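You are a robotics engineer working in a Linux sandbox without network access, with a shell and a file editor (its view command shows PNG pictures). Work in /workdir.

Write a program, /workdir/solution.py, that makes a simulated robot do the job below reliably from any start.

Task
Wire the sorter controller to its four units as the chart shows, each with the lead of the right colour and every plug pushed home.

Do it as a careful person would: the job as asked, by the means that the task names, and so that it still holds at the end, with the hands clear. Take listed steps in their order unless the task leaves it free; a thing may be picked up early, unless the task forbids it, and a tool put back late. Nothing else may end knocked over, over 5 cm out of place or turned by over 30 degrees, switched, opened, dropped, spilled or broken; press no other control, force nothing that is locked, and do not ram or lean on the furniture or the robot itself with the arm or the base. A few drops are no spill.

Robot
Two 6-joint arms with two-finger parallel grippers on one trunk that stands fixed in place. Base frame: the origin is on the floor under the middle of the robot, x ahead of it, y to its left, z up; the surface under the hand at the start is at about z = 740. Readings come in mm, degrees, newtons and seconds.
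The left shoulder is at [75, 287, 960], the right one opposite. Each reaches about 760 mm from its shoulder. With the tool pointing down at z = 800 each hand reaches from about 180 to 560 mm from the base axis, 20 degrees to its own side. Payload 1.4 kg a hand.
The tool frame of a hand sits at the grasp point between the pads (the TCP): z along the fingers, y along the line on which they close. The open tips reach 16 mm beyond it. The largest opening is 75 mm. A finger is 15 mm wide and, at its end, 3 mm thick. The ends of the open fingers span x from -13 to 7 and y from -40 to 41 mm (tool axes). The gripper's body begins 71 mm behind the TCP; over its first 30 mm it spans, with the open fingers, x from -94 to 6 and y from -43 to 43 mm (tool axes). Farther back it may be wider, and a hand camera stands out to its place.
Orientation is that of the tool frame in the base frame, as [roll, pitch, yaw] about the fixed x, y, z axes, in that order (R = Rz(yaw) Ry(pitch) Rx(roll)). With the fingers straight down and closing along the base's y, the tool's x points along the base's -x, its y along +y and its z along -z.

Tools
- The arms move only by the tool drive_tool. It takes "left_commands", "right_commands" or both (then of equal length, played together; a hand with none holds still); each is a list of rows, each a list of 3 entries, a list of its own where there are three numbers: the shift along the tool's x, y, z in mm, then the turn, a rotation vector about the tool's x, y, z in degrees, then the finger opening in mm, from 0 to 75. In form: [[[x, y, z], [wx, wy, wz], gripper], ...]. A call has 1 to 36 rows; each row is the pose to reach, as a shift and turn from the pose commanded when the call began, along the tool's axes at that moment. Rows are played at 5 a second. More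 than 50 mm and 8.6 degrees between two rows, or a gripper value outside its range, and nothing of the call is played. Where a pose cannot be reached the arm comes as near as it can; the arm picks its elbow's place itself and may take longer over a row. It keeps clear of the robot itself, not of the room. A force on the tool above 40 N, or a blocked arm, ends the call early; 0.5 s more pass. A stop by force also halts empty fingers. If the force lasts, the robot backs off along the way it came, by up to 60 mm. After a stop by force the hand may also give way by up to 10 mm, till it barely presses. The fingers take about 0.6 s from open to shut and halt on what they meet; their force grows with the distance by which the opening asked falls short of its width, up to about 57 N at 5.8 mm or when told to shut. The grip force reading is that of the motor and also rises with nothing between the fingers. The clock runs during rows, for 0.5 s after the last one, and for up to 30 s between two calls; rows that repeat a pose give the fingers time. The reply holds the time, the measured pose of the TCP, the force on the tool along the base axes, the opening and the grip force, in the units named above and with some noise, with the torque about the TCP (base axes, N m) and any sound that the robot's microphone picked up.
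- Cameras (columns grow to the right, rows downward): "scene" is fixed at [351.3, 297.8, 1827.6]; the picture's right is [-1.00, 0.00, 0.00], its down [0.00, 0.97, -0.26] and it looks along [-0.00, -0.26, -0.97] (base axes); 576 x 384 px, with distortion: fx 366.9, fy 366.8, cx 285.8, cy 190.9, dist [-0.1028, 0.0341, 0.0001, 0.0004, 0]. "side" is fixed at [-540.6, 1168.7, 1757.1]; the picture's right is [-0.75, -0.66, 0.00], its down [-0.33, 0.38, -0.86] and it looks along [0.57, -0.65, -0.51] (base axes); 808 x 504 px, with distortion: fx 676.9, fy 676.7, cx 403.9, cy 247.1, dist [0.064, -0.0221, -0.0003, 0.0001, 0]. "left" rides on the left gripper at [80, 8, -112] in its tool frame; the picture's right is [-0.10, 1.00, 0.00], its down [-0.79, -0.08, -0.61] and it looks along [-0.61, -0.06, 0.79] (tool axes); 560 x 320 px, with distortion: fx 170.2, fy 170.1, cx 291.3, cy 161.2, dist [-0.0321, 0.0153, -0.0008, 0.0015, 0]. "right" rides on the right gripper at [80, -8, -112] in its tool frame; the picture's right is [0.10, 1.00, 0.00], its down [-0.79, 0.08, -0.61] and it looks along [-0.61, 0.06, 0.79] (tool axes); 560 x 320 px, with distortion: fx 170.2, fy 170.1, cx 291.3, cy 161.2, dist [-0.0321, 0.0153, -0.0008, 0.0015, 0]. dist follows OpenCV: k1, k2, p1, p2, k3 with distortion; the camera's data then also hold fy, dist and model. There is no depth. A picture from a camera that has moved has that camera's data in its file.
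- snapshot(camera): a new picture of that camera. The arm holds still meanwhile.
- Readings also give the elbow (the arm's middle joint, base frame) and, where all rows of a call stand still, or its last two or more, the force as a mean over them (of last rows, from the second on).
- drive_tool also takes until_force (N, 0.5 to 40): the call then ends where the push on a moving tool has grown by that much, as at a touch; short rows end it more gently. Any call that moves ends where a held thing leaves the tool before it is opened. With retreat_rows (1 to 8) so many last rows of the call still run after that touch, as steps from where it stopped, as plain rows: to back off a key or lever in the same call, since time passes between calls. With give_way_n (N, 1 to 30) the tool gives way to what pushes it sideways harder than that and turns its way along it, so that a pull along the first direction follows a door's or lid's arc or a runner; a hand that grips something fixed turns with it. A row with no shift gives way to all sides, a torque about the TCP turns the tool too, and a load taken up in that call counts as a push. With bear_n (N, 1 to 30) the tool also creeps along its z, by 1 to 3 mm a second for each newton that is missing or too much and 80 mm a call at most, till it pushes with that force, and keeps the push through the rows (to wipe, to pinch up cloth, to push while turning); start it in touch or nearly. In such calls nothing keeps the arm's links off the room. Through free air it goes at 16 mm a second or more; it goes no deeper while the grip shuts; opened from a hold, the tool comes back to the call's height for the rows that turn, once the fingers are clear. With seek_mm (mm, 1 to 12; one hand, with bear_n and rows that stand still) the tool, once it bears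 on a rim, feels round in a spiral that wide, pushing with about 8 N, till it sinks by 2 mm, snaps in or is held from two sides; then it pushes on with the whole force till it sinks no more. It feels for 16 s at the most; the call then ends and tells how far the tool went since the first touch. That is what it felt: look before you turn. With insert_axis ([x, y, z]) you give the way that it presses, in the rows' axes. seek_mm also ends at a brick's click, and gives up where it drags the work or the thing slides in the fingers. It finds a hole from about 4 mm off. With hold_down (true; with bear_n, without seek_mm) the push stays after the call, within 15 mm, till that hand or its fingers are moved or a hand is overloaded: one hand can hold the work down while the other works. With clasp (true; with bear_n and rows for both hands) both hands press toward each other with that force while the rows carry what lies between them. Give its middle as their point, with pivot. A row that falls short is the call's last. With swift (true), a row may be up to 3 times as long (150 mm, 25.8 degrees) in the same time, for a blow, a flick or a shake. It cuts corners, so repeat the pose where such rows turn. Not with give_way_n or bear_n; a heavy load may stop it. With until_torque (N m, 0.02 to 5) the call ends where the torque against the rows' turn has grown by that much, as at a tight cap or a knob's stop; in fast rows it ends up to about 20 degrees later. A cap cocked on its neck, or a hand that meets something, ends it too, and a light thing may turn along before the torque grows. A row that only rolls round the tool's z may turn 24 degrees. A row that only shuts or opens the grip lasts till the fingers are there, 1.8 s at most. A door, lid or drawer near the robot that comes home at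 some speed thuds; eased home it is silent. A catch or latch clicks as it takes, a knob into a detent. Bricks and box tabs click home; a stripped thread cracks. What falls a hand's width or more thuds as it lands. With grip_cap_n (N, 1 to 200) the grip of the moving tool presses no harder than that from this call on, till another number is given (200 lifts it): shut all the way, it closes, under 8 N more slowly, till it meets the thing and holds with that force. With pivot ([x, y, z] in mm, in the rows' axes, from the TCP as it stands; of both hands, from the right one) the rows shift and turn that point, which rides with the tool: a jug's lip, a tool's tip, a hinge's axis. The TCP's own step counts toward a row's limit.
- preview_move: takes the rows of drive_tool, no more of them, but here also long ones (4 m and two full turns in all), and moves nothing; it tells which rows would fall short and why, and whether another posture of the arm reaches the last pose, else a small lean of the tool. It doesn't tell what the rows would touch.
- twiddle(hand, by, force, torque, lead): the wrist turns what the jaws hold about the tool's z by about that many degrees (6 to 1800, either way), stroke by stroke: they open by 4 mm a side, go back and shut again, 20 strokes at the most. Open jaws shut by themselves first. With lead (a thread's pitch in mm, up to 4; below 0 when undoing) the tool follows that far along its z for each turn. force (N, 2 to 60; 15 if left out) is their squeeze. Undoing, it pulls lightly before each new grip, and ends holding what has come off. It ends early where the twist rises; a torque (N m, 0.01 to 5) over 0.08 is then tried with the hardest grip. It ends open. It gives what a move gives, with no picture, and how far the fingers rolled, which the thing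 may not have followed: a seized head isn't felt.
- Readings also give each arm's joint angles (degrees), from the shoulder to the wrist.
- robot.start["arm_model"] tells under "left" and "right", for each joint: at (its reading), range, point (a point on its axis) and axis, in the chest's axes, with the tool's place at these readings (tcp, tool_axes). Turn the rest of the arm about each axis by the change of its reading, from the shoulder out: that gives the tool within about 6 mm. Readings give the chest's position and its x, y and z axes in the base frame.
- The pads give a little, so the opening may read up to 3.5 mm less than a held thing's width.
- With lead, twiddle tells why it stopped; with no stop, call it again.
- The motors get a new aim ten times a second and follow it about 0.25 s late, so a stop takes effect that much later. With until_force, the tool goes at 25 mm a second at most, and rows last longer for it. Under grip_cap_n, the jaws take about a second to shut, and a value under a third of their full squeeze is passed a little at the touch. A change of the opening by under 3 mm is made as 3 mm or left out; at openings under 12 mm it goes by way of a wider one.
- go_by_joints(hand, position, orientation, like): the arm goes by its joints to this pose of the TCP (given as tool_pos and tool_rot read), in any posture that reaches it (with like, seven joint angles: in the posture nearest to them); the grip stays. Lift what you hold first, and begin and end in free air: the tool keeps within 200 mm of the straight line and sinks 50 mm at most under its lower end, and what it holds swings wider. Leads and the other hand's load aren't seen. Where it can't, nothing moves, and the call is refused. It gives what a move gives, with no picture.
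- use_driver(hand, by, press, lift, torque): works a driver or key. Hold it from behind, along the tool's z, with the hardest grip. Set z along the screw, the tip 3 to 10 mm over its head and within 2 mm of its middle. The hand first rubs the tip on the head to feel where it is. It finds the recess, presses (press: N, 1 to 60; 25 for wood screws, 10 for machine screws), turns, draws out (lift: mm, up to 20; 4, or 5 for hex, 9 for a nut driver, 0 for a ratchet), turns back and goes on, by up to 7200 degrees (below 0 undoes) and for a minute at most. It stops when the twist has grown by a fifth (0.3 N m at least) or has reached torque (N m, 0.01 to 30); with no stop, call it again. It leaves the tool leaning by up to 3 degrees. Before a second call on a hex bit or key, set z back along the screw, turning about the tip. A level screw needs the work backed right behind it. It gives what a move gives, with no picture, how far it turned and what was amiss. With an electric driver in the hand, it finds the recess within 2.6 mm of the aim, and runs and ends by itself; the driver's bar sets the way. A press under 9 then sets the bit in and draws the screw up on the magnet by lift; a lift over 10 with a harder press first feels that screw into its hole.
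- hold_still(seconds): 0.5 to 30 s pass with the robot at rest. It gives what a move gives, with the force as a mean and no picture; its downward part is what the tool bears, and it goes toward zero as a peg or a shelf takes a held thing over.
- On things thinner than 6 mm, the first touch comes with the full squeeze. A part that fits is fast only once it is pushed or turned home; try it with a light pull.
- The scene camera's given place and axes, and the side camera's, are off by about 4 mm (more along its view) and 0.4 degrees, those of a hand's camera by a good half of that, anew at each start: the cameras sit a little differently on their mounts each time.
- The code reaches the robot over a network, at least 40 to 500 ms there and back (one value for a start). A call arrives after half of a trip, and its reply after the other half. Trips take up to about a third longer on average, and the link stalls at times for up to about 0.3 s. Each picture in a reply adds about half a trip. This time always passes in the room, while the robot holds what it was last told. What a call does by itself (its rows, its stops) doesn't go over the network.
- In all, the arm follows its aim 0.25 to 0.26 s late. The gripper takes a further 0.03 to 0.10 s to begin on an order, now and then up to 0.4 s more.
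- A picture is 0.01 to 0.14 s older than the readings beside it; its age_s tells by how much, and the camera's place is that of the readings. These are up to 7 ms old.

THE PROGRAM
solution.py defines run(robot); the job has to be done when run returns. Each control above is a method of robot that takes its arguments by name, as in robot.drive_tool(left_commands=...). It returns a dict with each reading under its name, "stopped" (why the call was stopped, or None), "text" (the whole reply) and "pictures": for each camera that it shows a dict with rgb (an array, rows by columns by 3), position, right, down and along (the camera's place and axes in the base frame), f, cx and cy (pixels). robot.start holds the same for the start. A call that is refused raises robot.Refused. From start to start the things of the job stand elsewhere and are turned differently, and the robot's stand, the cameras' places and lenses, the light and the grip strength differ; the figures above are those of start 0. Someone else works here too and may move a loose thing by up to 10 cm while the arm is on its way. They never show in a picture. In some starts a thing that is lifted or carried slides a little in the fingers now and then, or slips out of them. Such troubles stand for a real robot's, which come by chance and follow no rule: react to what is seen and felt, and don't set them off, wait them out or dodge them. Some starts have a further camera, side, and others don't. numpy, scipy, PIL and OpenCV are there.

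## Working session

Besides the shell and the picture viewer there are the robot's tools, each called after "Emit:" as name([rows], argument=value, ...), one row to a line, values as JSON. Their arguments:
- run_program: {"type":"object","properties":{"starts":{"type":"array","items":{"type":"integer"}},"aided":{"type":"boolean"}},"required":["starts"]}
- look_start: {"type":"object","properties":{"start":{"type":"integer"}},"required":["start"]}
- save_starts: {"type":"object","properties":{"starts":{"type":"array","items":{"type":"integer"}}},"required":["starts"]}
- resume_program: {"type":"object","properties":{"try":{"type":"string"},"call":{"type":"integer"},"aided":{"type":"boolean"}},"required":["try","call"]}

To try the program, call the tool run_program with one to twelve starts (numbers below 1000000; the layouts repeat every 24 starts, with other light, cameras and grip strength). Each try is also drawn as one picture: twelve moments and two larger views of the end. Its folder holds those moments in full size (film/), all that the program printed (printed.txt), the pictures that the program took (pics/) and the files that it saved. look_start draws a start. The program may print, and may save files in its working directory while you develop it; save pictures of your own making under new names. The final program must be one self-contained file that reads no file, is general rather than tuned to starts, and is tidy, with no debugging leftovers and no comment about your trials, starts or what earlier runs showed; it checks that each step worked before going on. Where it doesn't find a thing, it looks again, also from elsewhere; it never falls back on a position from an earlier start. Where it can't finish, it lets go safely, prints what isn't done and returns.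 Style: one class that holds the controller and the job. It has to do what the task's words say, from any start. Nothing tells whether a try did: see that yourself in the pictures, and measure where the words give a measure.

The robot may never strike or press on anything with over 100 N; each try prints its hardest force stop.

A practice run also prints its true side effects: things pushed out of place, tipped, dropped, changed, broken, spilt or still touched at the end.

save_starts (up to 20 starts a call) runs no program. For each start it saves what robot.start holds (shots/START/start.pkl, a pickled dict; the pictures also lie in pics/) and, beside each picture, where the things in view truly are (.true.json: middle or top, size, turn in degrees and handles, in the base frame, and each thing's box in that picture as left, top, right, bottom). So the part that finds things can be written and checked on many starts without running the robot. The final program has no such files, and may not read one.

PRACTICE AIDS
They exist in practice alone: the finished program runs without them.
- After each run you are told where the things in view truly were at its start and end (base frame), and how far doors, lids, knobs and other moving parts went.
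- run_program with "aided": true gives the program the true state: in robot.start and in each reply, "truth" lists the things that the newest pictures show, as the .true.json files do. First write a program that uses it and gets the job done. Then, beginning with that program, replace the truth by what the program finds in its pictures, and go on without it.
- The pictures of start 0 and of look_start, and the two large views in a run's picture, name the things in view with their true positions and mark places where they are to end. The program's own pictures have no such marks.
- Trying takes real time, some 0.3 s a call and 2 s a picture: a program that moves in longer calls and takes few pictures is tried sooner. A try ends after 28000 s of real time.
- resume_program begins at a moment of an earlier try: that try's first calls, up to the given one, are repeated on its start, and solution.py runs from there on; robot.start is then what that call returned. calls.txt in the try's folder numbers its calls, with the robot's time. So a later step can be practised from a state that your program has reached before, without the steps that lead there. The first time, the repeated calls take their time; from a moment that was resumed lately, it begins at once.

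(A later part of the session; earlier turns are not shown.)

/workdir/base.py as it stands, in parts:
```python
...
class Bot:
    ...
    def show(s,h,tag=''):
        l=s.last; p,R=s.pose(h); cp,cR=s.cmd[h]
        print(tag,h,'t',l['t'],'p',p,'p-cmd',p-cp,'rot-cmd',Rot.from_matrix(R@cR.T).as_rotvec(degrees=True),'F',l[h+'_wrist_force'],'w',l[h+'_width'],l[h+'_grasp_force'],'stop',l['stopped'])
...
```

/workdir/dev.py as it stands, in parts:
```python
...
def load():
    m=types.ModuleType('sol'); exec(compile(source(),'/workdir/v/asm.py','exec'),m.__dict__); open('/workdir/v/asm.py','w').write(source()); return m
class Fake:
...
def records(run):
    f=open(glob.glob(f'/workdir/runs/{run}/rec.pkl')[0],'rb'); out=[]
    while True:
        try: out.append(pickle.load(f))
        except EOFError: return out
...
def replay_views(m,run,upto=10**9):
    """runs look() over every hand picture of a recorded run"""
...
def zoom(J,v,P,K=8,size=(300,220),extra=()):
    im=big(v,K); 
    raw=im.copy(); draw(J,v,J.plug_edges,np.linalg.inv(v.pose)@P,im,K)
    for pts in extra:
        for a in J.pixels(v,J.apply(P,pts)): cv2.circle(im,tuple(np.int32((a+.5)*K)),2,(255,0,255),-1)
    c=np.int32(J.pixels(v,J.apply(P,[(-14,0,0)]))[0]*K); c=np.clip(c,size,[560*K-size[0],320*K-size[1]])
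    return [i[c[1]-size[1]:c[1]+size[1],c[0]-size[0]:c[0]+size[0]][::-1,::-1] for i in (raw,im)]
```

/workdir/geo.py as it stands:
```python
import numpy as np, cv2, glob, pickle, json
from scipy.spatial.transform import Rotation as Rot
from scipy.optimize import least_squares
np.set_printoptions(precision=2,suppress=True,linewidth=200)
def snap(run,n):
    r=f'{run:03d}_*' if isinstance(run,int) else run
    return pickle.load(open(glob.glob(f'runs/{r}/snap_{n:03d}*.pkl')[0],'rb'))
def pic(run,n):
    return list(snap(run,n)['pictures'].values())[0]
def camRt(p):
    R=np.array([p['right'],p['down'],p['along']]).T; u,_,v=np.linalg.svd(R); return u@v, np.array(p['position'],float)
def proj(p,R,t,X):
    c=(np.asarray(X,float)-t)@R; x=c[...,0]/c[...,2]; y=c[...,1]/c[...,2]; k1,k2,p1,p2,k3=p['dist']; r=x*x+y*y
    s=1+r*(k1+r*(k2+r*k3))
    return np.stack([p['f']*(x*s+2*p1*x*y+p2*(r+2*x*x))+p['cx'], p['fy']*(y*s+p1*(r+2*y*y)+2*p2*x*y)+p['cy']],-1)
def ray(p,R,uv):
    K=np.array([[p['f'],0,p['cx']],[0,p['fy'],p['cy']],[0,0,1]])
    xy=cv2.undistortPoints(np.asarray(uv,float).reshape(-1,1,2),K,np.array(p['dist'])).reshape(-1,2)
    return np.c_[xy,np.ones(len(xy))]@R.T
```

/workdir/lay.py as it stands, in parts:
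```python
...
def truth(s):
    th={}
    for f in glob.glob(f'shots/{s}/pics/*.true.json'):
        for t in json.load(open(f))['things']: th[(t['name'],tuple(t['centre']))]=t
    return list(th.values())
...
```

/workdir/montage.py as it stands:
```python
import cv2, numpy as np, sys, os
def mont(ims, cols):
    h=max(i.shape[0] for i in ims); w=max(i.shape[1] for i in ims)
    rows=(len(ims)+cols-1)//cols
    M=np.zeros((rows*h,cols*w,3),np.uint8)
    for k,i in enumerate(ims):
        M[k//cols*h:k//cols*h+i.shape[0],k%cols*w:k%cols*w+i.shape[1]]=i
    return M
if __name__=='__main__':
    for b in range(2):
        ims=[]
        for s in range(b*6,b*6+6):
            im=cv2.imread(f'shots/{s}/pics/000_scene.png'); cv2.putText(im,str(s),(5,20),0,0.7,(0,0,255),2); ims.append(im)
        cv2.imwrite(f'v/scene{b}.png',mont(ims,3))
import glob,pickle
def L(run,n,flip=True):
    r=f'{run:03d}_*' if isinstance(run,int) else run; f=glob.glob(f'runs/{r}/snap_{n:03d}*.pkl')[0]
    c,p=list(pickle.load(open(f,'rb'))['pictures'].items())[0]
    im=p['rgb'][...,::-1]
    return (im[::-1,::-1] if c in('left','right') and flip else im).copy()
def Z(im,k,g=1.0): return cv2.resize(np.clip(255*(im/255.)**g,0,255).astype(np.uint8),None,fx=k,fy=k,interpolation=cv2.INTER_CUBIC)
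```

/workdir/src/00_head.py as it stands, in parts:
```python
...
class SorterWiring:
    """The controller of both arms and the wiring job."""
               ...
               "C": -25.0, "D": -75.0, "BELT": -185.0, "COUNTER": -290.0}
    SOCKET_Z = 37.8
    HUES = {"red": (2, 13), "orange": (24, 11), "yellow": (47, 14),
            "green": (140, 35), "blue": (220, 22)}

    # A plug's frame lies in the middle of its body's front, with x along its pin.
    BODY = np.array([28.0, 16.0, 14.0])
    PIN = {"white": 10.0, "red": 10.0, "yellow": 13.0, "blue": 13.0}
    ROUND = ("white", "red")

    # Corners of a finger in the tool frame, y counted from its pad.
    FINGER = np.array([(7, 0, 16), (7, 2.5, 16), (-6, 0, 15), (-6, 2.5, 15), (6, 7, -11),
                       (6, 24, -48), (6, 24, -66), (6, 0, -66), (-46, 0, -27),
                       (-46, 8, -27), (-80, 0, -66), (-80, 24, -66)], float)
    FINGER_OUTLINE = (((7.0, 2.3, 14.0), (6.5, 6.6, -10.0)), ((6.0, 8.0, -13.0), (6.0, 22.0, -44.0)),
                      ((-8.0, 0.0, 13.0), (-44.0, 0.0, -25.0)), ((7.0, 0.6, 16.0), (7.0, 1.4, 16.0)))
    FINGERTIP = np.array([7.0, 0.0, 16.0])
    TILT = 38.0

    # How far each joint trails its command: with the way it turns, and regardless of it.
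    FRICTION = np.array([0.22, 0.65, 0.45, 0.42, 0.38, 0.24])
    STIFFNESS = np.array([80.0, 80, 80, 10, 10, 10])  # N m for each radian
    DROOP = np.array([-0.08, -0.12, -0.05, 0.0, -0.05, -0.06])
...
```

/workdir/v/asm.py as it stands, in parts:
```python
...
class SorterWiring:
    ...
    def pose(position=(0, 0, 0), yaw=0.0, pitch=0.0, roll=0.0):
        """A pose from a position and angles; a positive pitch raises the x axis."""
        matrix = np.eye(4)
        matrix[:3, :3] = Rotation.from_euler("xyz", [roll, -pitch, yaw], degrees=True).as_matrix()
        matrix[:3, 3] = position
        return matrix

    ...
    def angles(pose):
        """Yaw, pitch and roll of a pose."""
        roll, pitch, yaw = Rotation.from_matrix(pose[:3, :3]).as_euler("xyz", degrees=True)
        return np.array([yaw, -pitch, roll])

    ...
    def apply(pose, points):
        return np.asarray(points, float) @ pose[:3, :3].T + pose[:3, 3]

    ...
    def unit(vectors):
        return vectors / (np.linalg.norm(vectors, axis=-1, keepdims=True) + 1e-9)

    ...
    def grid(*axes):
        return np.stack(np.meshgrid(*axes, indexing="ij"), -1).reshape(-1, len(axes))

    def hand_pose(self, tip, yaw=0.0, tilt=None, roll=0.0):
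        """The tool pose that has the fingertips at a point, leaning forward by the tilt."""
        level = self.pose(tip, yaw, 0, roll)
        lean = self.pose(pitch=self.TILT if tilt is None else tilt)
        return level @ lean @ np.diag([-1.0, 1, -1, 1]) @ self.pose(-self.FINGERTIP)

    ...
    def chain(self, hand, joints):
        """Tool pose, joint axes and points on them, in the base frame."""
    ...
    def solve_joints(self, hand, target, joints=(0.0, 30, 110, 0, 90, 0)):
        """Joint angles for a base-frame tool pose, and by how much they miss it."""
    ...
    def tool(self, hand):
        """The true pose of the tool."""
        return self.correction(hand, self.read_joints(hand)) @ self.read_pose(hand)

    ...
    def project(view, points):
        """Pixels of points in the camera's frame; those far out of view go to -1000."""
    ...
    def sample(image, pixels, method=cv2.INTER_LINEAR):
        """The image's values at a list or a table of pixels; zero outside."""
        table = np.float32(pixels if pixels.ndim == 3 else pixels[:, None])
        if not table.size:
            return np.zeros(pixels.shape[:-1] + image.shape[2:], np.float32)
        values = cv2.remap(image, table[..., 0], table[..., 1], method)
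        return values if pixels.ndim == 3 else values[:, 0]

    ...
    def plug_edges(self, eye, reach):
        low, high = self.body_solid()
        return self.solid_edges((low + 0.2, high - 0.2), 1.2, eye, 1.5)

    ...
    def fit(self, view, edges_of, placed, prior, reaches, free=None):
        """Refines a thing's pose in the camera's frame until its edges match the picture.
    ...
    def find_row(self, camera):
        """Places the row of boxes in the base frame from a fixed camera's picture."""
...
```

View /workdir/v/a.png

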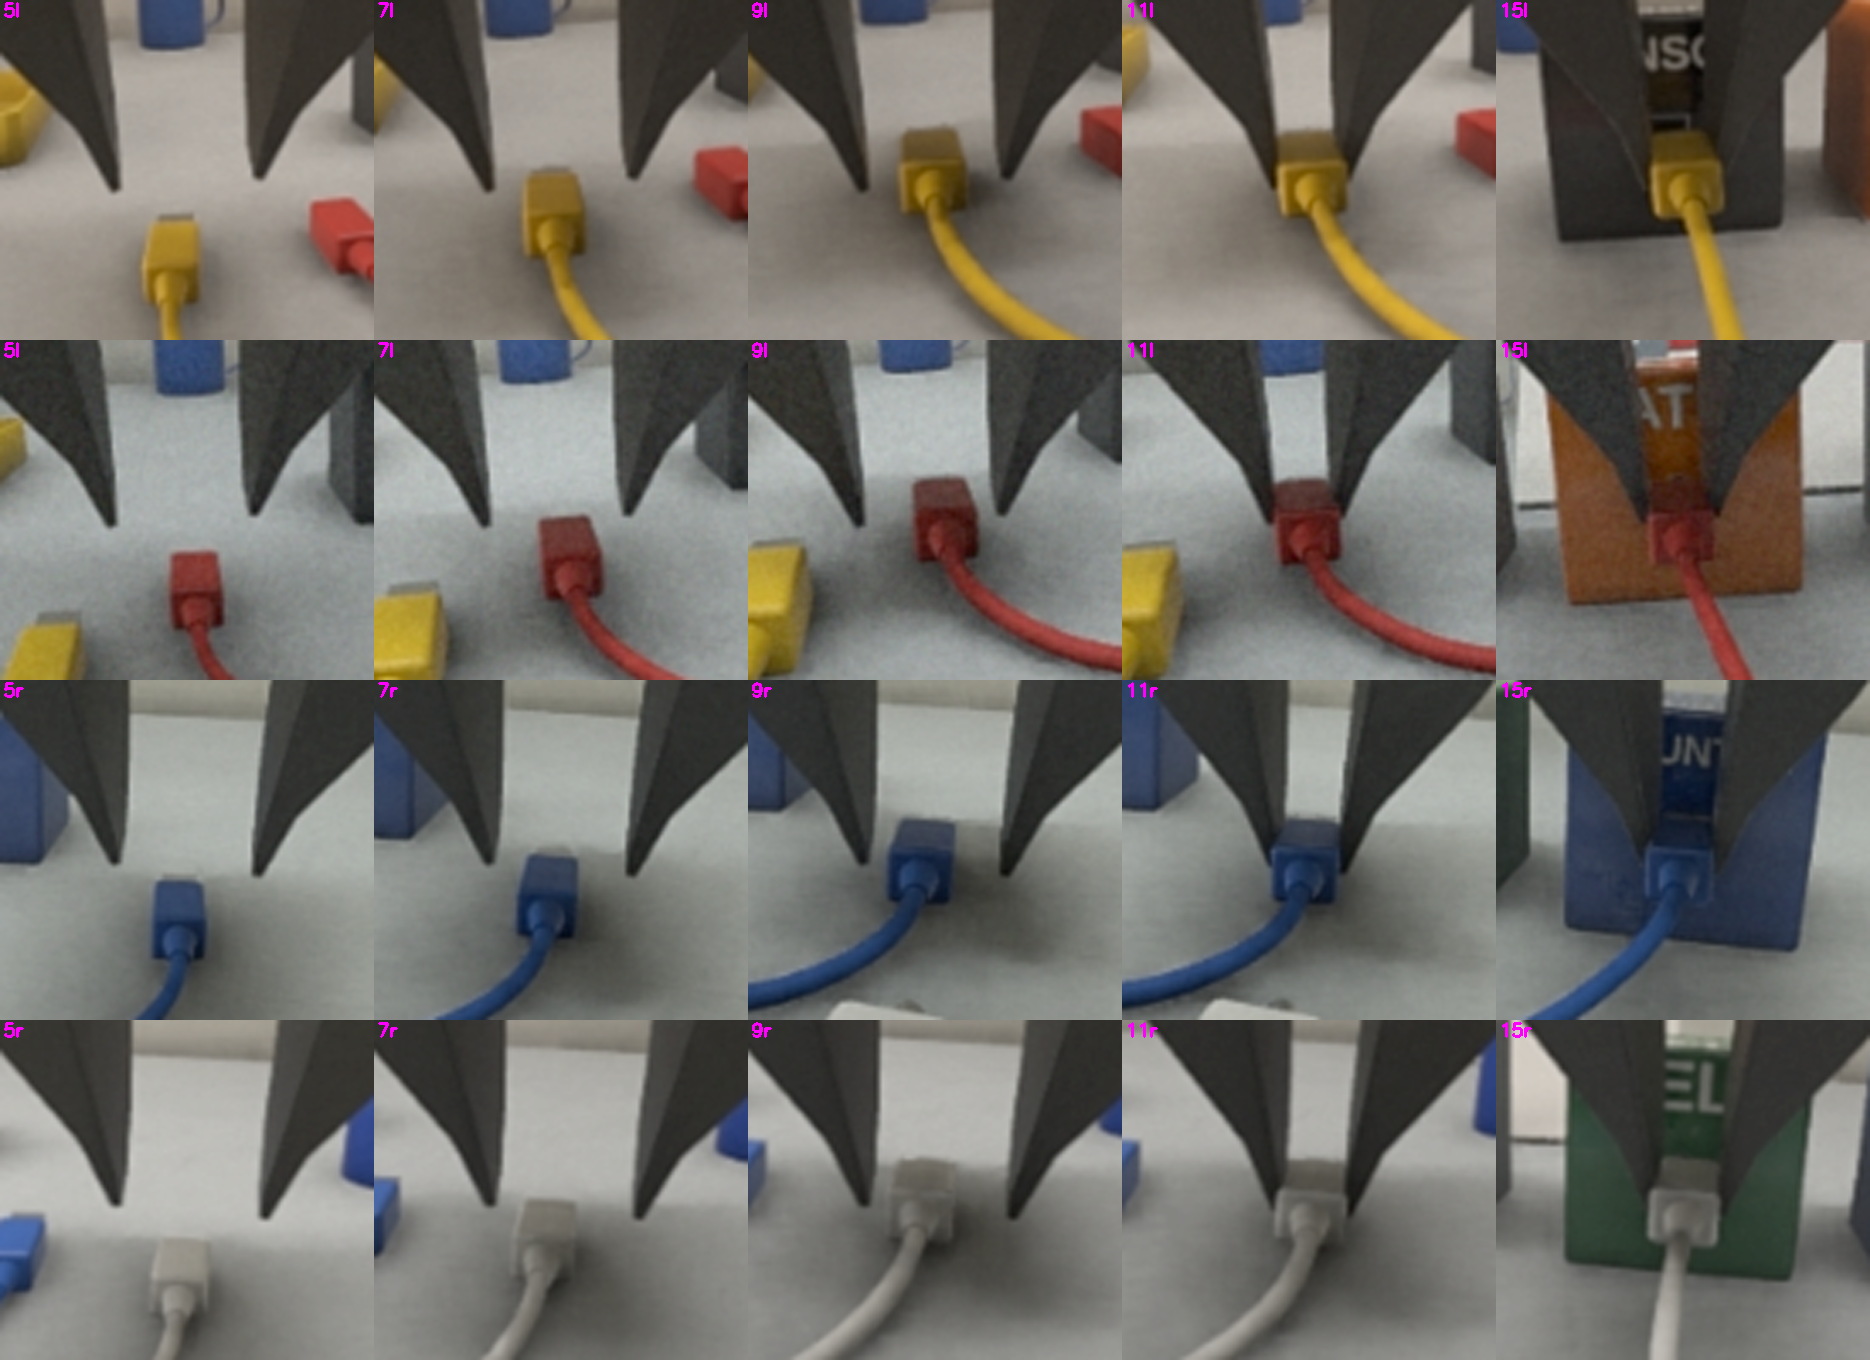

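```bash
cd /workdir && cat >> src/50_plugs.py <<'E'
    def scan(self, view, poses, likely):
        """The pose among many in which a plug's edges show best, and how well they show."""
        placed = np.linalg.inv(view.pose) @ poses
        usual = placed[likely.argmax()]
        edges = self.plug_edges(np.linalg.inv(usual)[:3, 3], 0)
        ends = [self.project(view, self.apply(usual, edges[:, :3] + k * edges[:, 3:6])) for k in (0, 1)]
        normals = self.unit(ends[1] - ends[0])[:, ::-1] * (-1, 1)
        pixels = self.project(view, edges[:, :3] @ placed[:, :3, :3].transpose(0, 2, 1) + placed[:, None, :3, 3])
        tones = [self.sample(view.tone, pixels + offset * normals) for offset in (-2.1, -0.7, 0.7, 2.1)]
        changes = np.diff(tones, axis=0)
        scores = np.zeros(len(poses))
        lines = np.unique(np.round(np.c_[edges[:, :3] * (1 - edges[:, 3:6]), edges[:, 3:6]] / 6), axis=0, return_inverse=True)[1]
        for line in range(lines.max() + 1):
            before, across, after = np.linalg.norm(changes[:, :, lines == line].mean(2), axis=2)
            peak = np.maximum(across - 0.4 * (before + after), 0) / (across + 0.02)
            scores += peak * edges[lines == line, 6].mean() ** 0.5
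        best = (scores / (lines.max() + 1) + likely).argmax()
        return poses[best], scores[best] / (lines.max() + 1)

    def varied(self, pose, shifts, turns):
        """A plug's pose shifted and turned about its middle in all ways, with each one's likelihood."""
        steps = [np.linspace(-span, span, 2 * int(span / step) + 1) for span, step in (*shifts, *turns)]
        changes = self.grid(*steps)
        poses = np.tile(np.eye(4), (len(changes), 1, 1))
        poses[:, :3, :3] = Rotation.from_euler("zy", changes[:, 3:], degrees=True).as_matrix()
        poses[:, :3, 3] = changes[:, :3] + poses[:, :3, 0] * 14 - (14, 0, 0)
        spans = np.array([max(span, 1e-6) for span, _ in (*shifts, *turns)])
        return pose @ poses, -0.04 * np.sum((changes / spans) ** 2, axis=1)

E
cat > t_scan.py <<'E'
from dev import *
from montage import mont
import time, lay
m=load(); ims=[]; rng=np.random.default_rng(0)
f1=lambda a:'['+' '.join('%.1f'%x for x in a)+']'
for s,c,row in ((2,'yellow',(533,-95.4)),(19,'red',(533,-45.4)),(12,'blue',(533,4.6)),(20,'white',(533,4.6))):
    J,V=replay_views(m,f'012_start{s}',16); pickle.dump((J.row,V),open(f'v/V{s}.pkl','wb'))
    t=max([t for t in lay.truth(s) if t['name']==c+' plug'],key=lambda t:abs(t['centre'][1]))
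    P=J.pose((t['centre'][0]-row[0],t['centre'][1]-row[1],7),t['yaw']+90)@J.pose(((28-J.PIN[c])/2,0,0))
    print(s,c,'true',f1(P[:3,3]),f1(J.angles(P)))
    for n in (3,5,7,9):
        v=V[n]; t0=time.time(); G=P@J.pose((3,-3,0),5)
        Q,sc=J.scan(v,*J.varied(G,((9,1.5),(8,1),(0,1)),((12,4),(0,1)))); dt=time.time()-t0
        f=J.fit(v,J.plug_edges,np.linalg.inv(v.pose)@Q,np.diag([0.03,0.03,0.07,2,2,0.7])**2,(2,1.5),np.ones_like(v.free)); Q2=v.pose@f.pose
        neg=[J.scan(v,*J.varied(P@J.pose(o),((9,1.5),(8,1),(0,1)),((12,4),(0,1))))[1] for o in ((-50,0,0),(-25,0,0),(0,24,0),(0,-24,0),(30,0,0),(0,14,0))]
        print('  ',n,f1(Q[:3,3]),f1(J.angles(Q)),'%.2f'%sc,'|',f1(Q2[:3,3]),f1(J.angles(Q2)),'%.2f'%f.agree,'neg',np.round(neg,2),'%.2fs'%dt)
    grip=np.linalg.inv(V[9].tool)@P
    for n in (11,13,15):
        v=V[n]; t0=time.time(); G=v.tool@grip
        if n==11: grip=np.linalg.inv(v.tool)@P; G=P
        Q,sc=J.scan(v,*J.varied(G,((0,1),(4,.8),(5,.7)),((0,1),(15,2.5)))); dt=time.time()-t0
        f=J.fit(v,J.plug_edges,np.linalg.inv(v.pose)@Q,np.diag([0.02,0.05,0.02,1,1.5,2])**2,(2,1.5),np.ones_like(v.free)); Q2=v.pose@f.pose
        if n==11: grip=np.linalg.inv(v.tool)@Q2
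        D,D2=np.linalg.inv(G)@Q,np.linalg.inv(G)@Q2
        print('  ',n,f1(D[:3,3]),f1(J.angles(D)),'%.2f'%sc,'|',f1(D2[:3,3]),f1(J.angles(D2)),'%.2f'%f.agree,'%.2fs'%dt)
        ims.append(zoom(J,v,Q2,8,(150,150))[1])
cv2.imwrite('v/a.png',mont(ims,6))
E
python3 t_scan.py
```

```text
2 yellow true [-84.5 438.6 7.0] [-6.0 -0.0 0.0]
   3 [-84.8 440.4 7.0] [-1.0 -0.0 0.0] 0.37 | [-85.3 440.6 6.8] [-0.3 -0.2 0.0] 0.80 neg [0.13 0.18 0.15 0.13 0.16 0.2 ] 0.03s
   5 [-86.3 439.4 7.0] [-5.0 -0.0 0.0] 0.36 | [-84.5 439.3 6.8] [-4.9 0.6 -0.2] 0.71 neg [0.16 0.26 0.21 0.16 0.31 0.22] 0.02s
   7 [-87.9 439.5 7.0] [-9.0 -0.0 0.0] 0.41 | [-86.3 439.5 6.5] [-7.0 0.3 -0.0] 0.66 neg [0.21 0.24 0.21 0.21 0.3  0.31] 0.01s
   9 [-86.4 434.4 7.0] [-1.0 -0.0 0.0] 0.36 | [-86.1 433.9 7.2] [-1.0 0.2 -0.3] 0.52 neg [0.2  0.31 0.17 0.27 0.3  0.31] 0.01s
   11 [-0.1 1.6 1.2] [-0.0 5.0 0.0] 0.43 | [-0.3 1.3 0.8] [0.5 3.9 -0.1] 0.91 0.02s
   13 [0.0 -0.0 -0.0] [0.0 -0.0 0.0] 0.50 | [-0.2 -0.4 -0.2] [-0.1 -0.3 0.0] 0.91 0.02s
   15 [0.0 -0.0 -0.0] [0.0 -0.0 0.0] 0.42 | [-0.2 0.1 -0.0] [-0.1 -0.0 0.2] 0.83 0.02s
19 red true [-47.0 392.9 7.0] [3.0 -0.0 0.0]
   3 [-47.4 393.6 7.0] [4.0 -0.0 0.0] 0.48 | [-46.6 393.7 7.0] [3.9 -0.1 0.3] 0.92 neg [0.2  0.28 0.24 0.17 0.26 0.23] 0.03s
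   5 [-45.9 393.8 7.0] [4.0 -0.0 0.0] 0.54 | [-45.6 392.9 6.4] [2.9 0.4 0.2] 0.95 neg [0.25 0.33 0.22 0.18 0.39 0.3 ] 0.02s
   7 [-47.3 391.6 7.0] [0.0 -0.0 0.0] 0.51 | [-45.6 392.2 6.3] [1.9 0.4 0.4] 0.89 neg [0.22 0.27 0.36 0.28 0.35 0.31] 0.02s
   9 [-47.1 390.6 7.0] [0.0 -0.0 0.0] 0.49 | [-46.0 390.2 6.2] [-1.0 -0.5 0.4] 0.69 neg [0.22 0.27 0.32 0.25 0.31 0.35] 0.02s
   11 [-0.0 0.8 0.7] [0.0 -0.0 0.0] 0.42 | [0.4 0.9 0.0] [-0.4 -0.7 0.1] 0.64 0.02s
   13 [-0.0 0.8 -1.3] [-0.0 -2.5 -0.0] 0.42 | [0.6 0.2 -0.9] [-0.5 -0.9 0.1] 0.86 0.02s
   15 [-0.1 0.8 1.9] [-0.0 5.0 -0.0] 0.47 | [0.2 1.0 1.9] [0.5 5.0 0.2] 0.76 0.02s
12 blue true [-36.5 -382.5 7.0] [1.0 -0.0 0.0]
   3 [-36.9 -381.7 7.0] [2.0 -0.0 0.0] 0.44 | [-36.4 -382.3 7.1] [1.5 0.2 -0.7] 0.91 neg [0.24 0.31 0.16 0.19 0.19 0.22] 0.02s
   5 [-35.4 -381.6 7.0] [2.0 -0.0 0.0] 0.59 | [-34.4 -382.0 6.6] [1.3 0.5 0.1] 0.95 neg [0.26 0.26 0.14 0.26 0.32 0.29] 0.01s
   7 [-35.4 -381.6 7.0] [2.0 -0.0 0.0] 0.54 | [-33.8 -381.9 6.4] [1.2 0.1 -0.1] 0.95 neg [0.23 0.28 0.3  0.27 0.33 0.35] 0.02s
   9 [-35.4 -381.6 7.0] [2.0 -0.0 0.0] 0.50 | [-34.2 -382.0 6.8] [1.6 0.7 -0.3] 0.90 neg [0.2  0.36 0.22 0.2  0.31 0.37] 0.02s
   11 [-0.0 -2.4 1.3] [-0.0 2.5 0.0] 0.42 | [0.4 -2.5 0.7] [-0.1 0.6 -0.1] 0.90 0.03s
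   13 [-0.0 0.8 -1.3] [-0.0 -2.5 0.0] 0.37 | [-0.0 0.1 -0.9] [0.0 -2.5 0.2] 0.71 0.02s
   15 [-0.2 0.8 2.4] [0.0 10.0 -0.0] 0.43 | [-0.3 0.4 2.1] [0.3 8.5 0.0] 0.67 0.02s
20 white true [-98.1 -429.7 7.0] [-7.0 -0.0 0.0]
   3 [-98.4 -430.9 7.0] [-6.0 -0.0 0.0] 0.39 | [-97.9 -430.8 7.0] [-6.9 0.3 -0.6] 0.76 neg [0.26 0.26 0.16 0.15 0.16 0.21] 0.02s
   5 [-96.9 -432.0 7.0] [-2.0 -0.0 0.0] 0.37 | [-96.8 -431.3 7.0] [-0.8 0.5 0.0] 0.45 neg [0.2  0.26 0.22 0.15 0.26 0.22] 0.01s
   7 [-95.4 -429.1 7.0] [2.0 -0.0 0.0] 0.40 | [-96.2 -429.4 6.8] [1.3 0.3 0.1] 0.58 neg [0.21 0.27 0.2  0.24 0.28 0.3 ] 0.02s
   9 [-95.4 -431.0 7.0] [-6.0 -0.0 0.0] 0.40 | [-95.4 -430.5 6.5] [-5.5 -0.4 0.2] 0.69 neg [0.2  0.24 0.23 0.27 0.24 0.29] 0.02s
   11 [-0.0 -1.6 0.7] [-0.0 -0.0 0.0] 0.31 | [0.2 -1.8 0.0] [-0.1 -0.7 0.0] 0.34 0.02s
   13 [-0.0 -3.2 1.3] [-0.0 2.5 -0.0] 0.48 | [-0.2 -3.5 1.0] [-0.6 2.3 0.2] 0.87 0.02s
   15 [-0.0 -4.0 -0.0] [0.0 -0.0 -0.0] 0.47 | [-0.2 -3.9 0.5] [-0.5 1.3 -0.1] 0.85 0.02s
```

View /workdir/v/a.png

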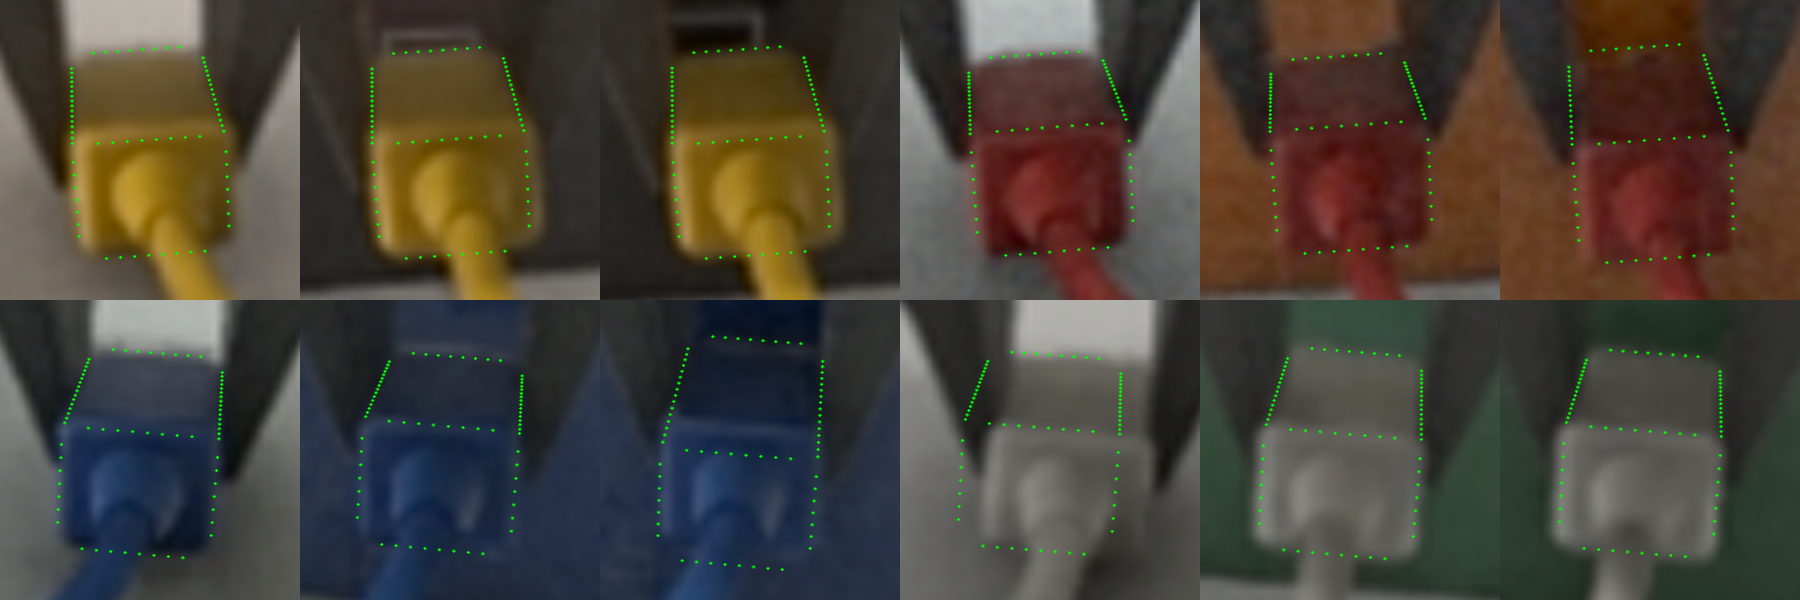

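```bash
cd /workdir && python3 - <<'E'
s=open('src/50_plugs.py').read()
s=s[:s.index('    def scan(')]+'''    def scan(self, view, poses, likely):
        """The pose among many that best shows a plug from behind: sharp edges round even faces."""
        placed = np.linalg.inv(view.pose) @ poses
        usual = placed[likely.argmax()]

        def pixels(points):
            return self.project(view, points @ placed[:, :3, :3].transpose(0, 2, 1) + placed[:, None, :3, 3])

        scores = np.zeros(len(poses))
        for *ends, weight in self.REAR_EDGES:
            start, end = self.project(view, self.apply(usual, ends))
            normal, line = self.unit(end - start)[::-1] * (-1, 1), pixels(np.linspace(*ends, 6))
            tones = [self.sample(view.tone, line + offset * normal).mean(1) for offset in (-2.1, -0.7, 0.7, 2.1)]
            before, across, after = np.linalg.norm(np.diff(tones, axis=0), axis=2)
            scores += weight * np.maximum(across - 0.4 * (before + after), 0) / (across + 0.02)
        top = self.grid(np.linspace(-25, -4, 7), np.linspace(-6.3, 6.3, 6), [7.0])
        back = self.grid([-28.0], (-6.4, 6.4), np.linspace(-5.2, 4.5, 6))
        for face, weight in ((top, 0.4), (back, 0.2)):
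            tones = self.sample(view.tone, pixels(face))
            uneven = np.linalg.norm(tones.std(1), axis=1)
            scores -= weight * (uneven / (uneven + 0.04) - 0.5)
        best = (scores + likely).argmax()
        return poses[best], scores[best]

    def varied(self, pose, shifts, pitch):
        """A plug's pose shifted and pitched in all ways up to the limits, and how likely each is."""
        limits = np.array([*shifts, pitch], float)
        changes = self.grid(*[np.arange(-(limit // step), limit // step + 1) * step
                              for limit, step in zip(limits, (0.8, 0.7, 0.6, 2.0))])
        poses = np.tile(np.eye(4), (len(changes), 1, 1))
        poses[:, :3, :3] = Rotation.from_rotvec(np.outer(changes[:, 3], (0, -1, 0)), degrees=True).as_matrix()
        poses[:, :3, 3] = changes[:, :3] + poses[:, :3, 0] * 19 - (19, 0, 0)
        away = np.sum((changes / (6, 4, 1.2, 4)) ** 2, axis=1)
        return pose @ poses, -0.08 * away / (away + 1)

'''
open('src/50_plugs.py','w').write(s)
s=open('src/00_head.py').read()
s=s.replace('''    ROUND = ("white", "red")
''','''    ROUND = ("white", "red")
    # Its edges as seen from behind and above: both ends and a weight.
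    REAR_EDGES = (((-0.9, -5, 6.8), (-0.9, 5, 6.8), 0.2), ((-27, -5, 6.8), (-27, 5, 6.8), 0.12),
                  ((-27.5, -6, -6.7), (-27.5, 6, -6.7), 0.16),
                  ((-25, 7.5, 6.5), (-4, 7.5, 6.5), 0.13), ((-25, -7.5, 6.5), (-4, -7.5, 6.5), 0.13),
                  ((-27, 7.8, -5), (-27, 7.8, 4), 0.13), ((-27, -7.8, -5), (-27, -7.8, 4), 0.13))
''')
open('src/00_head.py','w').write(s)
E
cat > t_scan.py <<'E'
from dev import *
from montage import mont
import time, lay
m=load(); ims=[]
f1=lambda a:'['+' '.join('%.1f'%x for x in a)+']'
for s,c,row in ((2,'yellow',(533,-95.4)),(19,'red',(533,-45.4)),(12,'blue',(533,4.6)),(20,'white',(533,4.6))):
    fn=f'v/V{s}b.pkl'
    if not os.path.exists(fn): J,V=replay_views(m,f'012_start{s}'); pickle.dump(V,open(fn,'wb'))
    V=pickle.load(open(fn,'rb')); J=m.SorterWiring(Fake(records(f'012_start{s}')[0][2]))
    t=max([t for t in lay.truth(s) if t['name']==c+' plug'],key=lambda t:abs(t['centre'][1]))
    P=J.pose((t['centre'][0]-row[0],t['centre'][1]-row[1],7),t['yaw']+90)@J.pose(((28-J.PIN[c])/2,0,0))
    print(s,c)
    for n in [n for n in V if n>=11][:-2]:
        v=V[n]; t0=time.time()
        if n==11: grip=np.linalg.inv(v.tool)@P
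        G=v.tool@grip
        Q,sc=J.scan(v,*J.varied(G,(0,4.3,5),16)); dt=time.time()-t0
        f=J.fit(v,J.plug_edges,np.linalg.inv(v.pose)@Q,np.diag([0.02,0.02,0.02,1,.7,.7])**2,(1.5,1.5),np.ones_like(v.free)); Q2=v.pose@f.pose
        neg=[J.scan(v,*J.varied(G@J.pose(o),(0,4.3,5),16))[1] for o in ((0,0,-22),(0,0,20),(0,22,0))]
        if n==11: grip=np.linalg.inv(v.tool)@Q
        D,D2=np.linalg.inv(G)@Q,np.linalg.inv(G)@Q2
        print('  ',n,f1(D[:3,3]),f1(J.angles(D)),'%.2f'%sc,'|',f1(D2[:3,3]),f1(J.angles(D2)),'%.2f'%f.agree,np.round(neg,2),'%.2fs'%dt)
        if n in(11,13,15): ims.append(zoom(J,v,Q,8,(150,150))[1])
cv2.imwrite('v/a.png',mont(ims,6))
E
python3 t_scan.py
```

```text
2 yellow
   11 [0.0 1.4 -0.0] [-0.0 -0.0 0.0] 0.34 | [-0.2 1.4 0.3] [0.6 -0.0 0.1] 0.88 [0.12 0.31 0.34] 0.05s
   13 [0.0 -0.0 -0.0] [-0.0 -0.0 -0.0] 0.36 | [-0.2 -0.4 0.2] [0.5 0.3 0.2] 0.82 [0.2  0.36 0.37] 0.06s
   15 [0.0 -0.0 -0.0] [-0.0 -0.0 0.0] 0.41 | [0.1 -0.0 0.2] [0.3 -0.1 0.2] 0.83 [0.19 0.32 0.37] 0.05s
   34 [-0.0 0.0 0.0] [-0.0 -0.0 -0.0] 0.38 | [0.0 -0.4 0.3] [0.2 0.4 0.3] 0.80 [0.23 0.39 0.4 ] 0.05s
   53 [-0.7 -2.1 -8.8] [0.0 -16.0 0.0] 0.38 | [-0.6 -1.9 -8.8] [-0.2 -16.1 -0.3] 0.91 [0.18 0.37 0.05] 0.05s
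   68 [-0.0 -0.0 0.1] [-0.0 2.0 -0.0] 0.34 | [-0.3 -0.2 0.3] [0.0 2.6 0.2] 0.84 [0.1  0.34 0.33] 0.05s
   74 [0.0 -0.0 -0.6] [0.0 -0.0 0.0] 0.34 | [-0.2 -0.6 -0.4] [0.1 0.2 0.4] 0.83 [0.07 0.32 0.27] 0.05s
19 red
   11 [-0.0 1.4 -0.1] [0.0 -2.0 -0.0] 0.37 | [0.3 1.0 -0.1] [-0.2 -1.5 0.2] 0.66 [0.17 0.15 0.28] 0.05s
   13 [0.0 0.7 -0.6] [-0.0 -0.0 -0.0] 0.46 | [0.5 0.4 -0.7] [-0.1 0.3 0.2] 0.70 [0.26 0.26 0.24] 0.05s
   15 [-0.1 0.7 2.0] [-0.0 6.0 -0.0] 0.45 | [0.2 0.6 2.0] [0.4 6.0 0.3] 0.83 [0.22 0.26 0.27] 0.05s
   34 [-0.0 0.7 0.0] [0.0 -0.0 0.0] 0.35 | [0.1 0.3 0.0] [-0.1 0.6 0.5] 0.87 [0.23 0.3  0.31] 0.05s
   51 [-0.0 0.0 0.0] [-0.0 -0.0 -0.0] 0.34 | [0.2 0.1 -0.2] [0.1 0.5 0.2] 0.80 [0.18 0.25 0.16] 0.05s
   63 [-0.7 0.7 -9.4] [-0.0 -16.0 -0.0] 0.40 | [-0.6 0.5 -9.3] [0.3 -16.2 0.2] 0.80 [0.21 0.28 0.28] 0.05s
   68 [0.0 0.0 -0.0] [-0.0 -0.0 0.0] 0.33 | [0.4 0.2 -0.2] [0.1 0.3 0.4] 0.80 [0.22 0.33 0.24] 0.05s
12 blue
   11 [-0.7 -2.8 -0.4] [-0.0 -16.0 -0.0] 0.41 | [-0.7 -2.6 0.0] [-0.3 -16.6 -0.2] 0.63 [0.2  0.18 0.24] 0.05s
   13 [-0.0 -0.0 -0.0] [0.0 -0.0 -0.0] 0.34 | [-0.1 0.2 0.1] [-0.2 -0.1 -0.1] 0.67 [0.28 0.32 0.1 ] 0.05s
   15 [0.0 0.7 -0.0] [-0.0 -0.0 0.0] 0.37 | [-0.1 0.6 0.3] [0.1 -0.4 -0.2] 0.67 [0.2  0.41 0.17] 0.05s
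   34 [-0.0 -0.0 1.8] [0.0 -0.0 0.0] 0.45 | [-0.1 0.0 1.6] [0.0 0.2 -0.0] 0.70 [0.31 0.46 0.28] 0.05s
   51 [-0.2 0.7 -7.4] [0.0 -8.0 0.0] 0.36 | [-0.1 0.6 -7.5] [0.1 -7.9 0.0] 0.47 [0.23 0.43 0.14] 0.05s
   63 [-0.2 -0.0 0.8] [0.0 8.0 0.0] 0.37 | [-0.1 0.3 0.9] [-0.1 7.8 -0.3] 0.78 [0.32 0.4  0.15] 0.06s
   67 [-0.2 0.0 -7.4] [-0.0 -8.0 0.0] 0.34 | [-0.4 -0.2 -7.3] [0.2 -8.1 -0.1] 0.53 [0.32 0.42 0.15] 0.05s
20 white
   11 [-0.6 -3.5 -9.4] [-0.0 -14.0 0.0] 0.30 | [-0.4 -3.8 -9.2] [0.4 -14.3 0.1] 0.58 [0.15 0.11 0.26] 0.05s
   13 [-0.1 -1.4 0.4] [-0.0 -6.0 0.0] 0.49 | [-0.2 -1.6 0.2] [0.3 -5.7 -0.0] 0.60 [0.24 0.32 0.25] 0.05s
   15 [-0.1 -2.1 -0.2] [0.0 -6.0 0.0] 0.57 | [-0.1 -2.2 -0.3] [0.1 -5.8 0.0] 0.67 [0.18 0.48 0.33] 0.05s
   34 [-0.7 -1.4 10.0] [-0.0 16.0 0.0] 0.59 | [-1.2 -1.5 10.0] [-0.6 16.1 0.2] 0.77 [0.14 0.39 0.3 ] 0.05s
   59 [-0.0 -2.1 0.5] [0.0 -4.0 0.0] 0.50 | [-0.2 -2.1 0.4] [0.0 -3.9 0.1] 0.53 [0.12 0.32 0.03] 0.05s
   76 [-0.1 -2.1 -0.2] [-0.0 -6.0 0.0] 0.56 | [-0.1 -2.1 -0.5] [-0.0 -5.6 -0.0] 0.63 [0.17 0.38 0.26] 0.04s
   80 [-0.0 -2.1 1.1] [0.0 -4.0 0.0] 0.56 | [-0.0 -2.1 1.0] [-0.0 -3.9 0.0] 0.67 [0.19 0.46 0.24] 0.05s
```

```bash
cd /workdir && python3 - <<'E'
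s=open('src/50_plugs.py').read()
s=s[:s.index('    def scan(')]
open('src/50_plugs.py','w').write(s)
s=open('src/00_head.py').read()
a=s.index('    # Its edges as seen'); b=s.index('\n    # Corners of a finger')
open('src/00_head.py','w').write(s[:a]+s[b:])
E
cat > t_reach.py <<'E'
from dev import *
import lay, json
m=load(); rows={}
for s in range(24):
    st=pickle.load(open(f'shots/{s}/start.pkl','rb')); f=Fake(st); f.next=st; J=m.SorterWiring(f)
    out=[]
    for cam in ('scene','side'):
        if cam in st['pictures']:
            R,sc=J.find_row(cam); out.append('%s(%.0f,%.0f,%.1f) %.2f'%(cam,R[0,3],R[1,3],J.angles(R)[0],sc))
            if cam=='scene': rows[s]=(483 if R[0,3]<508 else 533, 4.6+50*round((R[1,3]-4.6)/50))
    J.row=J.pose((*rows[s],740))
    def el(h,T):
        j,miss=J.solve_joints(h,J.row@T); lim=J.arms[h].limits; room=np.minimum(j-lim[:,0],lim[:,1]-j).min()
        return '%3d'%j[2] if miss<1 and room>3 else ' - '
    T=lay.truth(s); line=''
    for c,(a,b) in J.CHART.items():
        P=sorted([t for t in T if t['name']==c+' plug'],key=lambda t:-t['centre'][1]*np.sign(J.SOCKETS[b]))
        t=P[-1]; G=J.pose((t['centre'][0]-rows[s][0],t['centre'][1]-rows[s][1],0),t['yaw']+90); G=J.hand_pose(J.apply(G,(-13,0,1.5)),t['yaw']+90)
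        S=J.hand_pose((-21,J.SOCKETS[a],32))
        line+=f' {a} L{el("left",G)}>{el("left",S)} R{el("right",G)}>{el("right",S)}'
    print(s,*out,line)
pickle.dump(rows,open('v/rows.pkl','wb'))
for e in (150,160,170,175): print(e,np.linalg.norm(J.chain('left',np.array([0,30,e,0,90,0.]))[2][3]-J.chain('left',np.array([0,30,e,0,90,0.]))[2][1]))
E
python3 t_reach.py
```

```text
0 scene(491,-52,0.4) 2.10 side(460,-49,-0.5) 1.33  A L 65>101 R119> 87 B L107> 89 R104> 99 C L - > 74 R106>109 D L113> 53 R 86>117
1 scene(539,115,0.0) 1.83 side(538,100,0.2) 1.49  A L 96>112 R 73> -  B L143>106 R 63> -  C L 72> 98 R 94> 54 D L134> 88 R - > 73
2 scene(536,-101,-0.2) 1.66 side(529,-93,-2.1) 1.70  A L 79> 76 R131> 86 B L103> 58 R118> 97 C L 46> 21 R111>105 D L100> -  R101>111
3 scene(487,5,-0.1) 1.77 side(485,12,1.8) 1.58  A L105>111 R138> 71 B L107>101 R101> 87 C L107> 89 R106> 99 D L132> 74 R 72>109
4 scene(472,-29,0.1) 1.54 side(480,-44,0.4) 1.80  A L 96>101 R129> 87 B L102> 89 R109> 99 C L 45> 74 R137>109 D L 96> 53 R107>117
5 scene(532,15,0.4) 1.87 side(544,-2,-0.0) 2.11  A L110> 98 R112> 54 B L102> 88 R 73> 73 C L - > 75 R 79> 86 D L100> 58 R 62> 97
6 scene(540,45,-0.5) 1.27 side(550,57,-0.4) 2.22  A L115>106 R110> -  B L103> 98 R 74> 54 C L 87> 88 R 92> 73 D L117> 75 R 68> 86
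7 scene(489,-1,-0.3) 1.69 side(487,-4,0.0) 1.96  A L109>111 R107> 71 B L115>101 R 91> 87 C L 58> 89 R130> 99 D L119> 74 R 77>109
8 scene(487,48,0.3) 1.59 side(481,64,0.4) 2.00  A L106>119 R 92> 48 B L133>111 R 96> 71 C L124>101 R 73> 87 D L130> 89 R - > 99
9 scene(490,5,0.1) 1.69 side(490,-3,0.2) 2.00  A L101>111 R109> 71 B L137>101 R105> 87 C L116> 89 R128> 99 D L112> 74 R 78>109
10 scene(479,9,0.0) 1.83 side(498,13,0.2) 2.02  A L 96>111 R104> 71 B L112>101 R 95> 87 C L 64> 89 R128> 99 D L135> 74 R 86>109
11 scene(474,63,-0.3) 1.69 side(492,62,-0.1) 1.74  A L115>119 R108> 48 B L125>111 R 68> 71 C L130>101 R107> 87 D L133> 89 R 80> 99
12 scene(525,9,-0.2) 1.56 side(530,6,0.0) 2.11  A L105> 98 R 93> 54 B L123> 88 R102> 73 C L 66> 76 R112> 86 D L 90> 58 R 84> 97
13 scene(475,11,0.1) 1.44 side(480,1,-0.2) 1.46  A L110>111 R119> 71 B L113>101 R 89> 87 C L 82> 89 R142> 99 D L138> 74 R 64>109
14 scene(466,8,0.0) 1.71 side(485,6,0.1) 1.75  A L 97>111 R108> 71 B L111>101 R105> 87 C L 78> 89 R125> 99 D L128> 74 R - >109
15 scene(481,8,0.0) 1.75 side(493,21,2.2) 2.00  A L106>111 R 92> 71 B L140>101 R 98> 87 C L105> 89 R115> 99 D L124> 74 R 88>109
16 scene(540,56,0.2) 1.92 side(538,25,0.3) 2.16  A L120>106 R 28> -  B L131> 98 R 79> 54 C L 63> 88 R105> 73 D L111> 75 R 80> 86
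17 scene(498,97,2.2) 1.55 side(497,134,0.2) 2.05  A L140>125 R 41> -  B L127>119 R 63> 48 C L 97>111 R126> 71 D L150>101 R 78> 87
18 scene(484,-62,0.5) 1.76 side(490,-48,0.3) 1.11  A L 76>101 R118> 87 B L118> 89 R109> 99 C L 32> 74 R149>109 D L114> 53 R 95>117
19 scene(534,-54,1.1) 1.82 side(534,-40,-0.2) 2.03  A L 91> 88 R104> 73 B L 93> 76 R101> 86 C L - > 58 R129> 97 D L103> 21 R 77>105
20 scene(543,6,0.3) 1.67 side(539,-2,-0.1) 2.04  A L 90> 98 R101> 54 B L114> 88 R100> 73 C L 81> 75 R120> 86 D L 87> 58 R 83> 97
21 scene(545,-49,-0.1) 1.75 side(534,-44,-0.8) 2.00  A L 71> 88 R140> 73 B L103> 76 R 96> 86 C L - > 58 R126> 97 D L118> 21 R 78>105
22 scene(554,5,-2.1) 1.52 side(544,7,0.1) 1.91  A L 88> 98 R119> 54 B L128> 88 R 95> 73 C L 73> 75 R110> 86 D L119> 58 R - > 97
23 scene(477,10,0.4) 1.57 side(504,9,-0.8) 1.81  A L101>111 R113> 71 B L102>101 R 97> 87 C L 33> 89 R129> 99 D L108> 74 R 83>109
150 192.73821017346413
160 150.36072095347834
170 106.9283076572178
175 84.96231975447994
```

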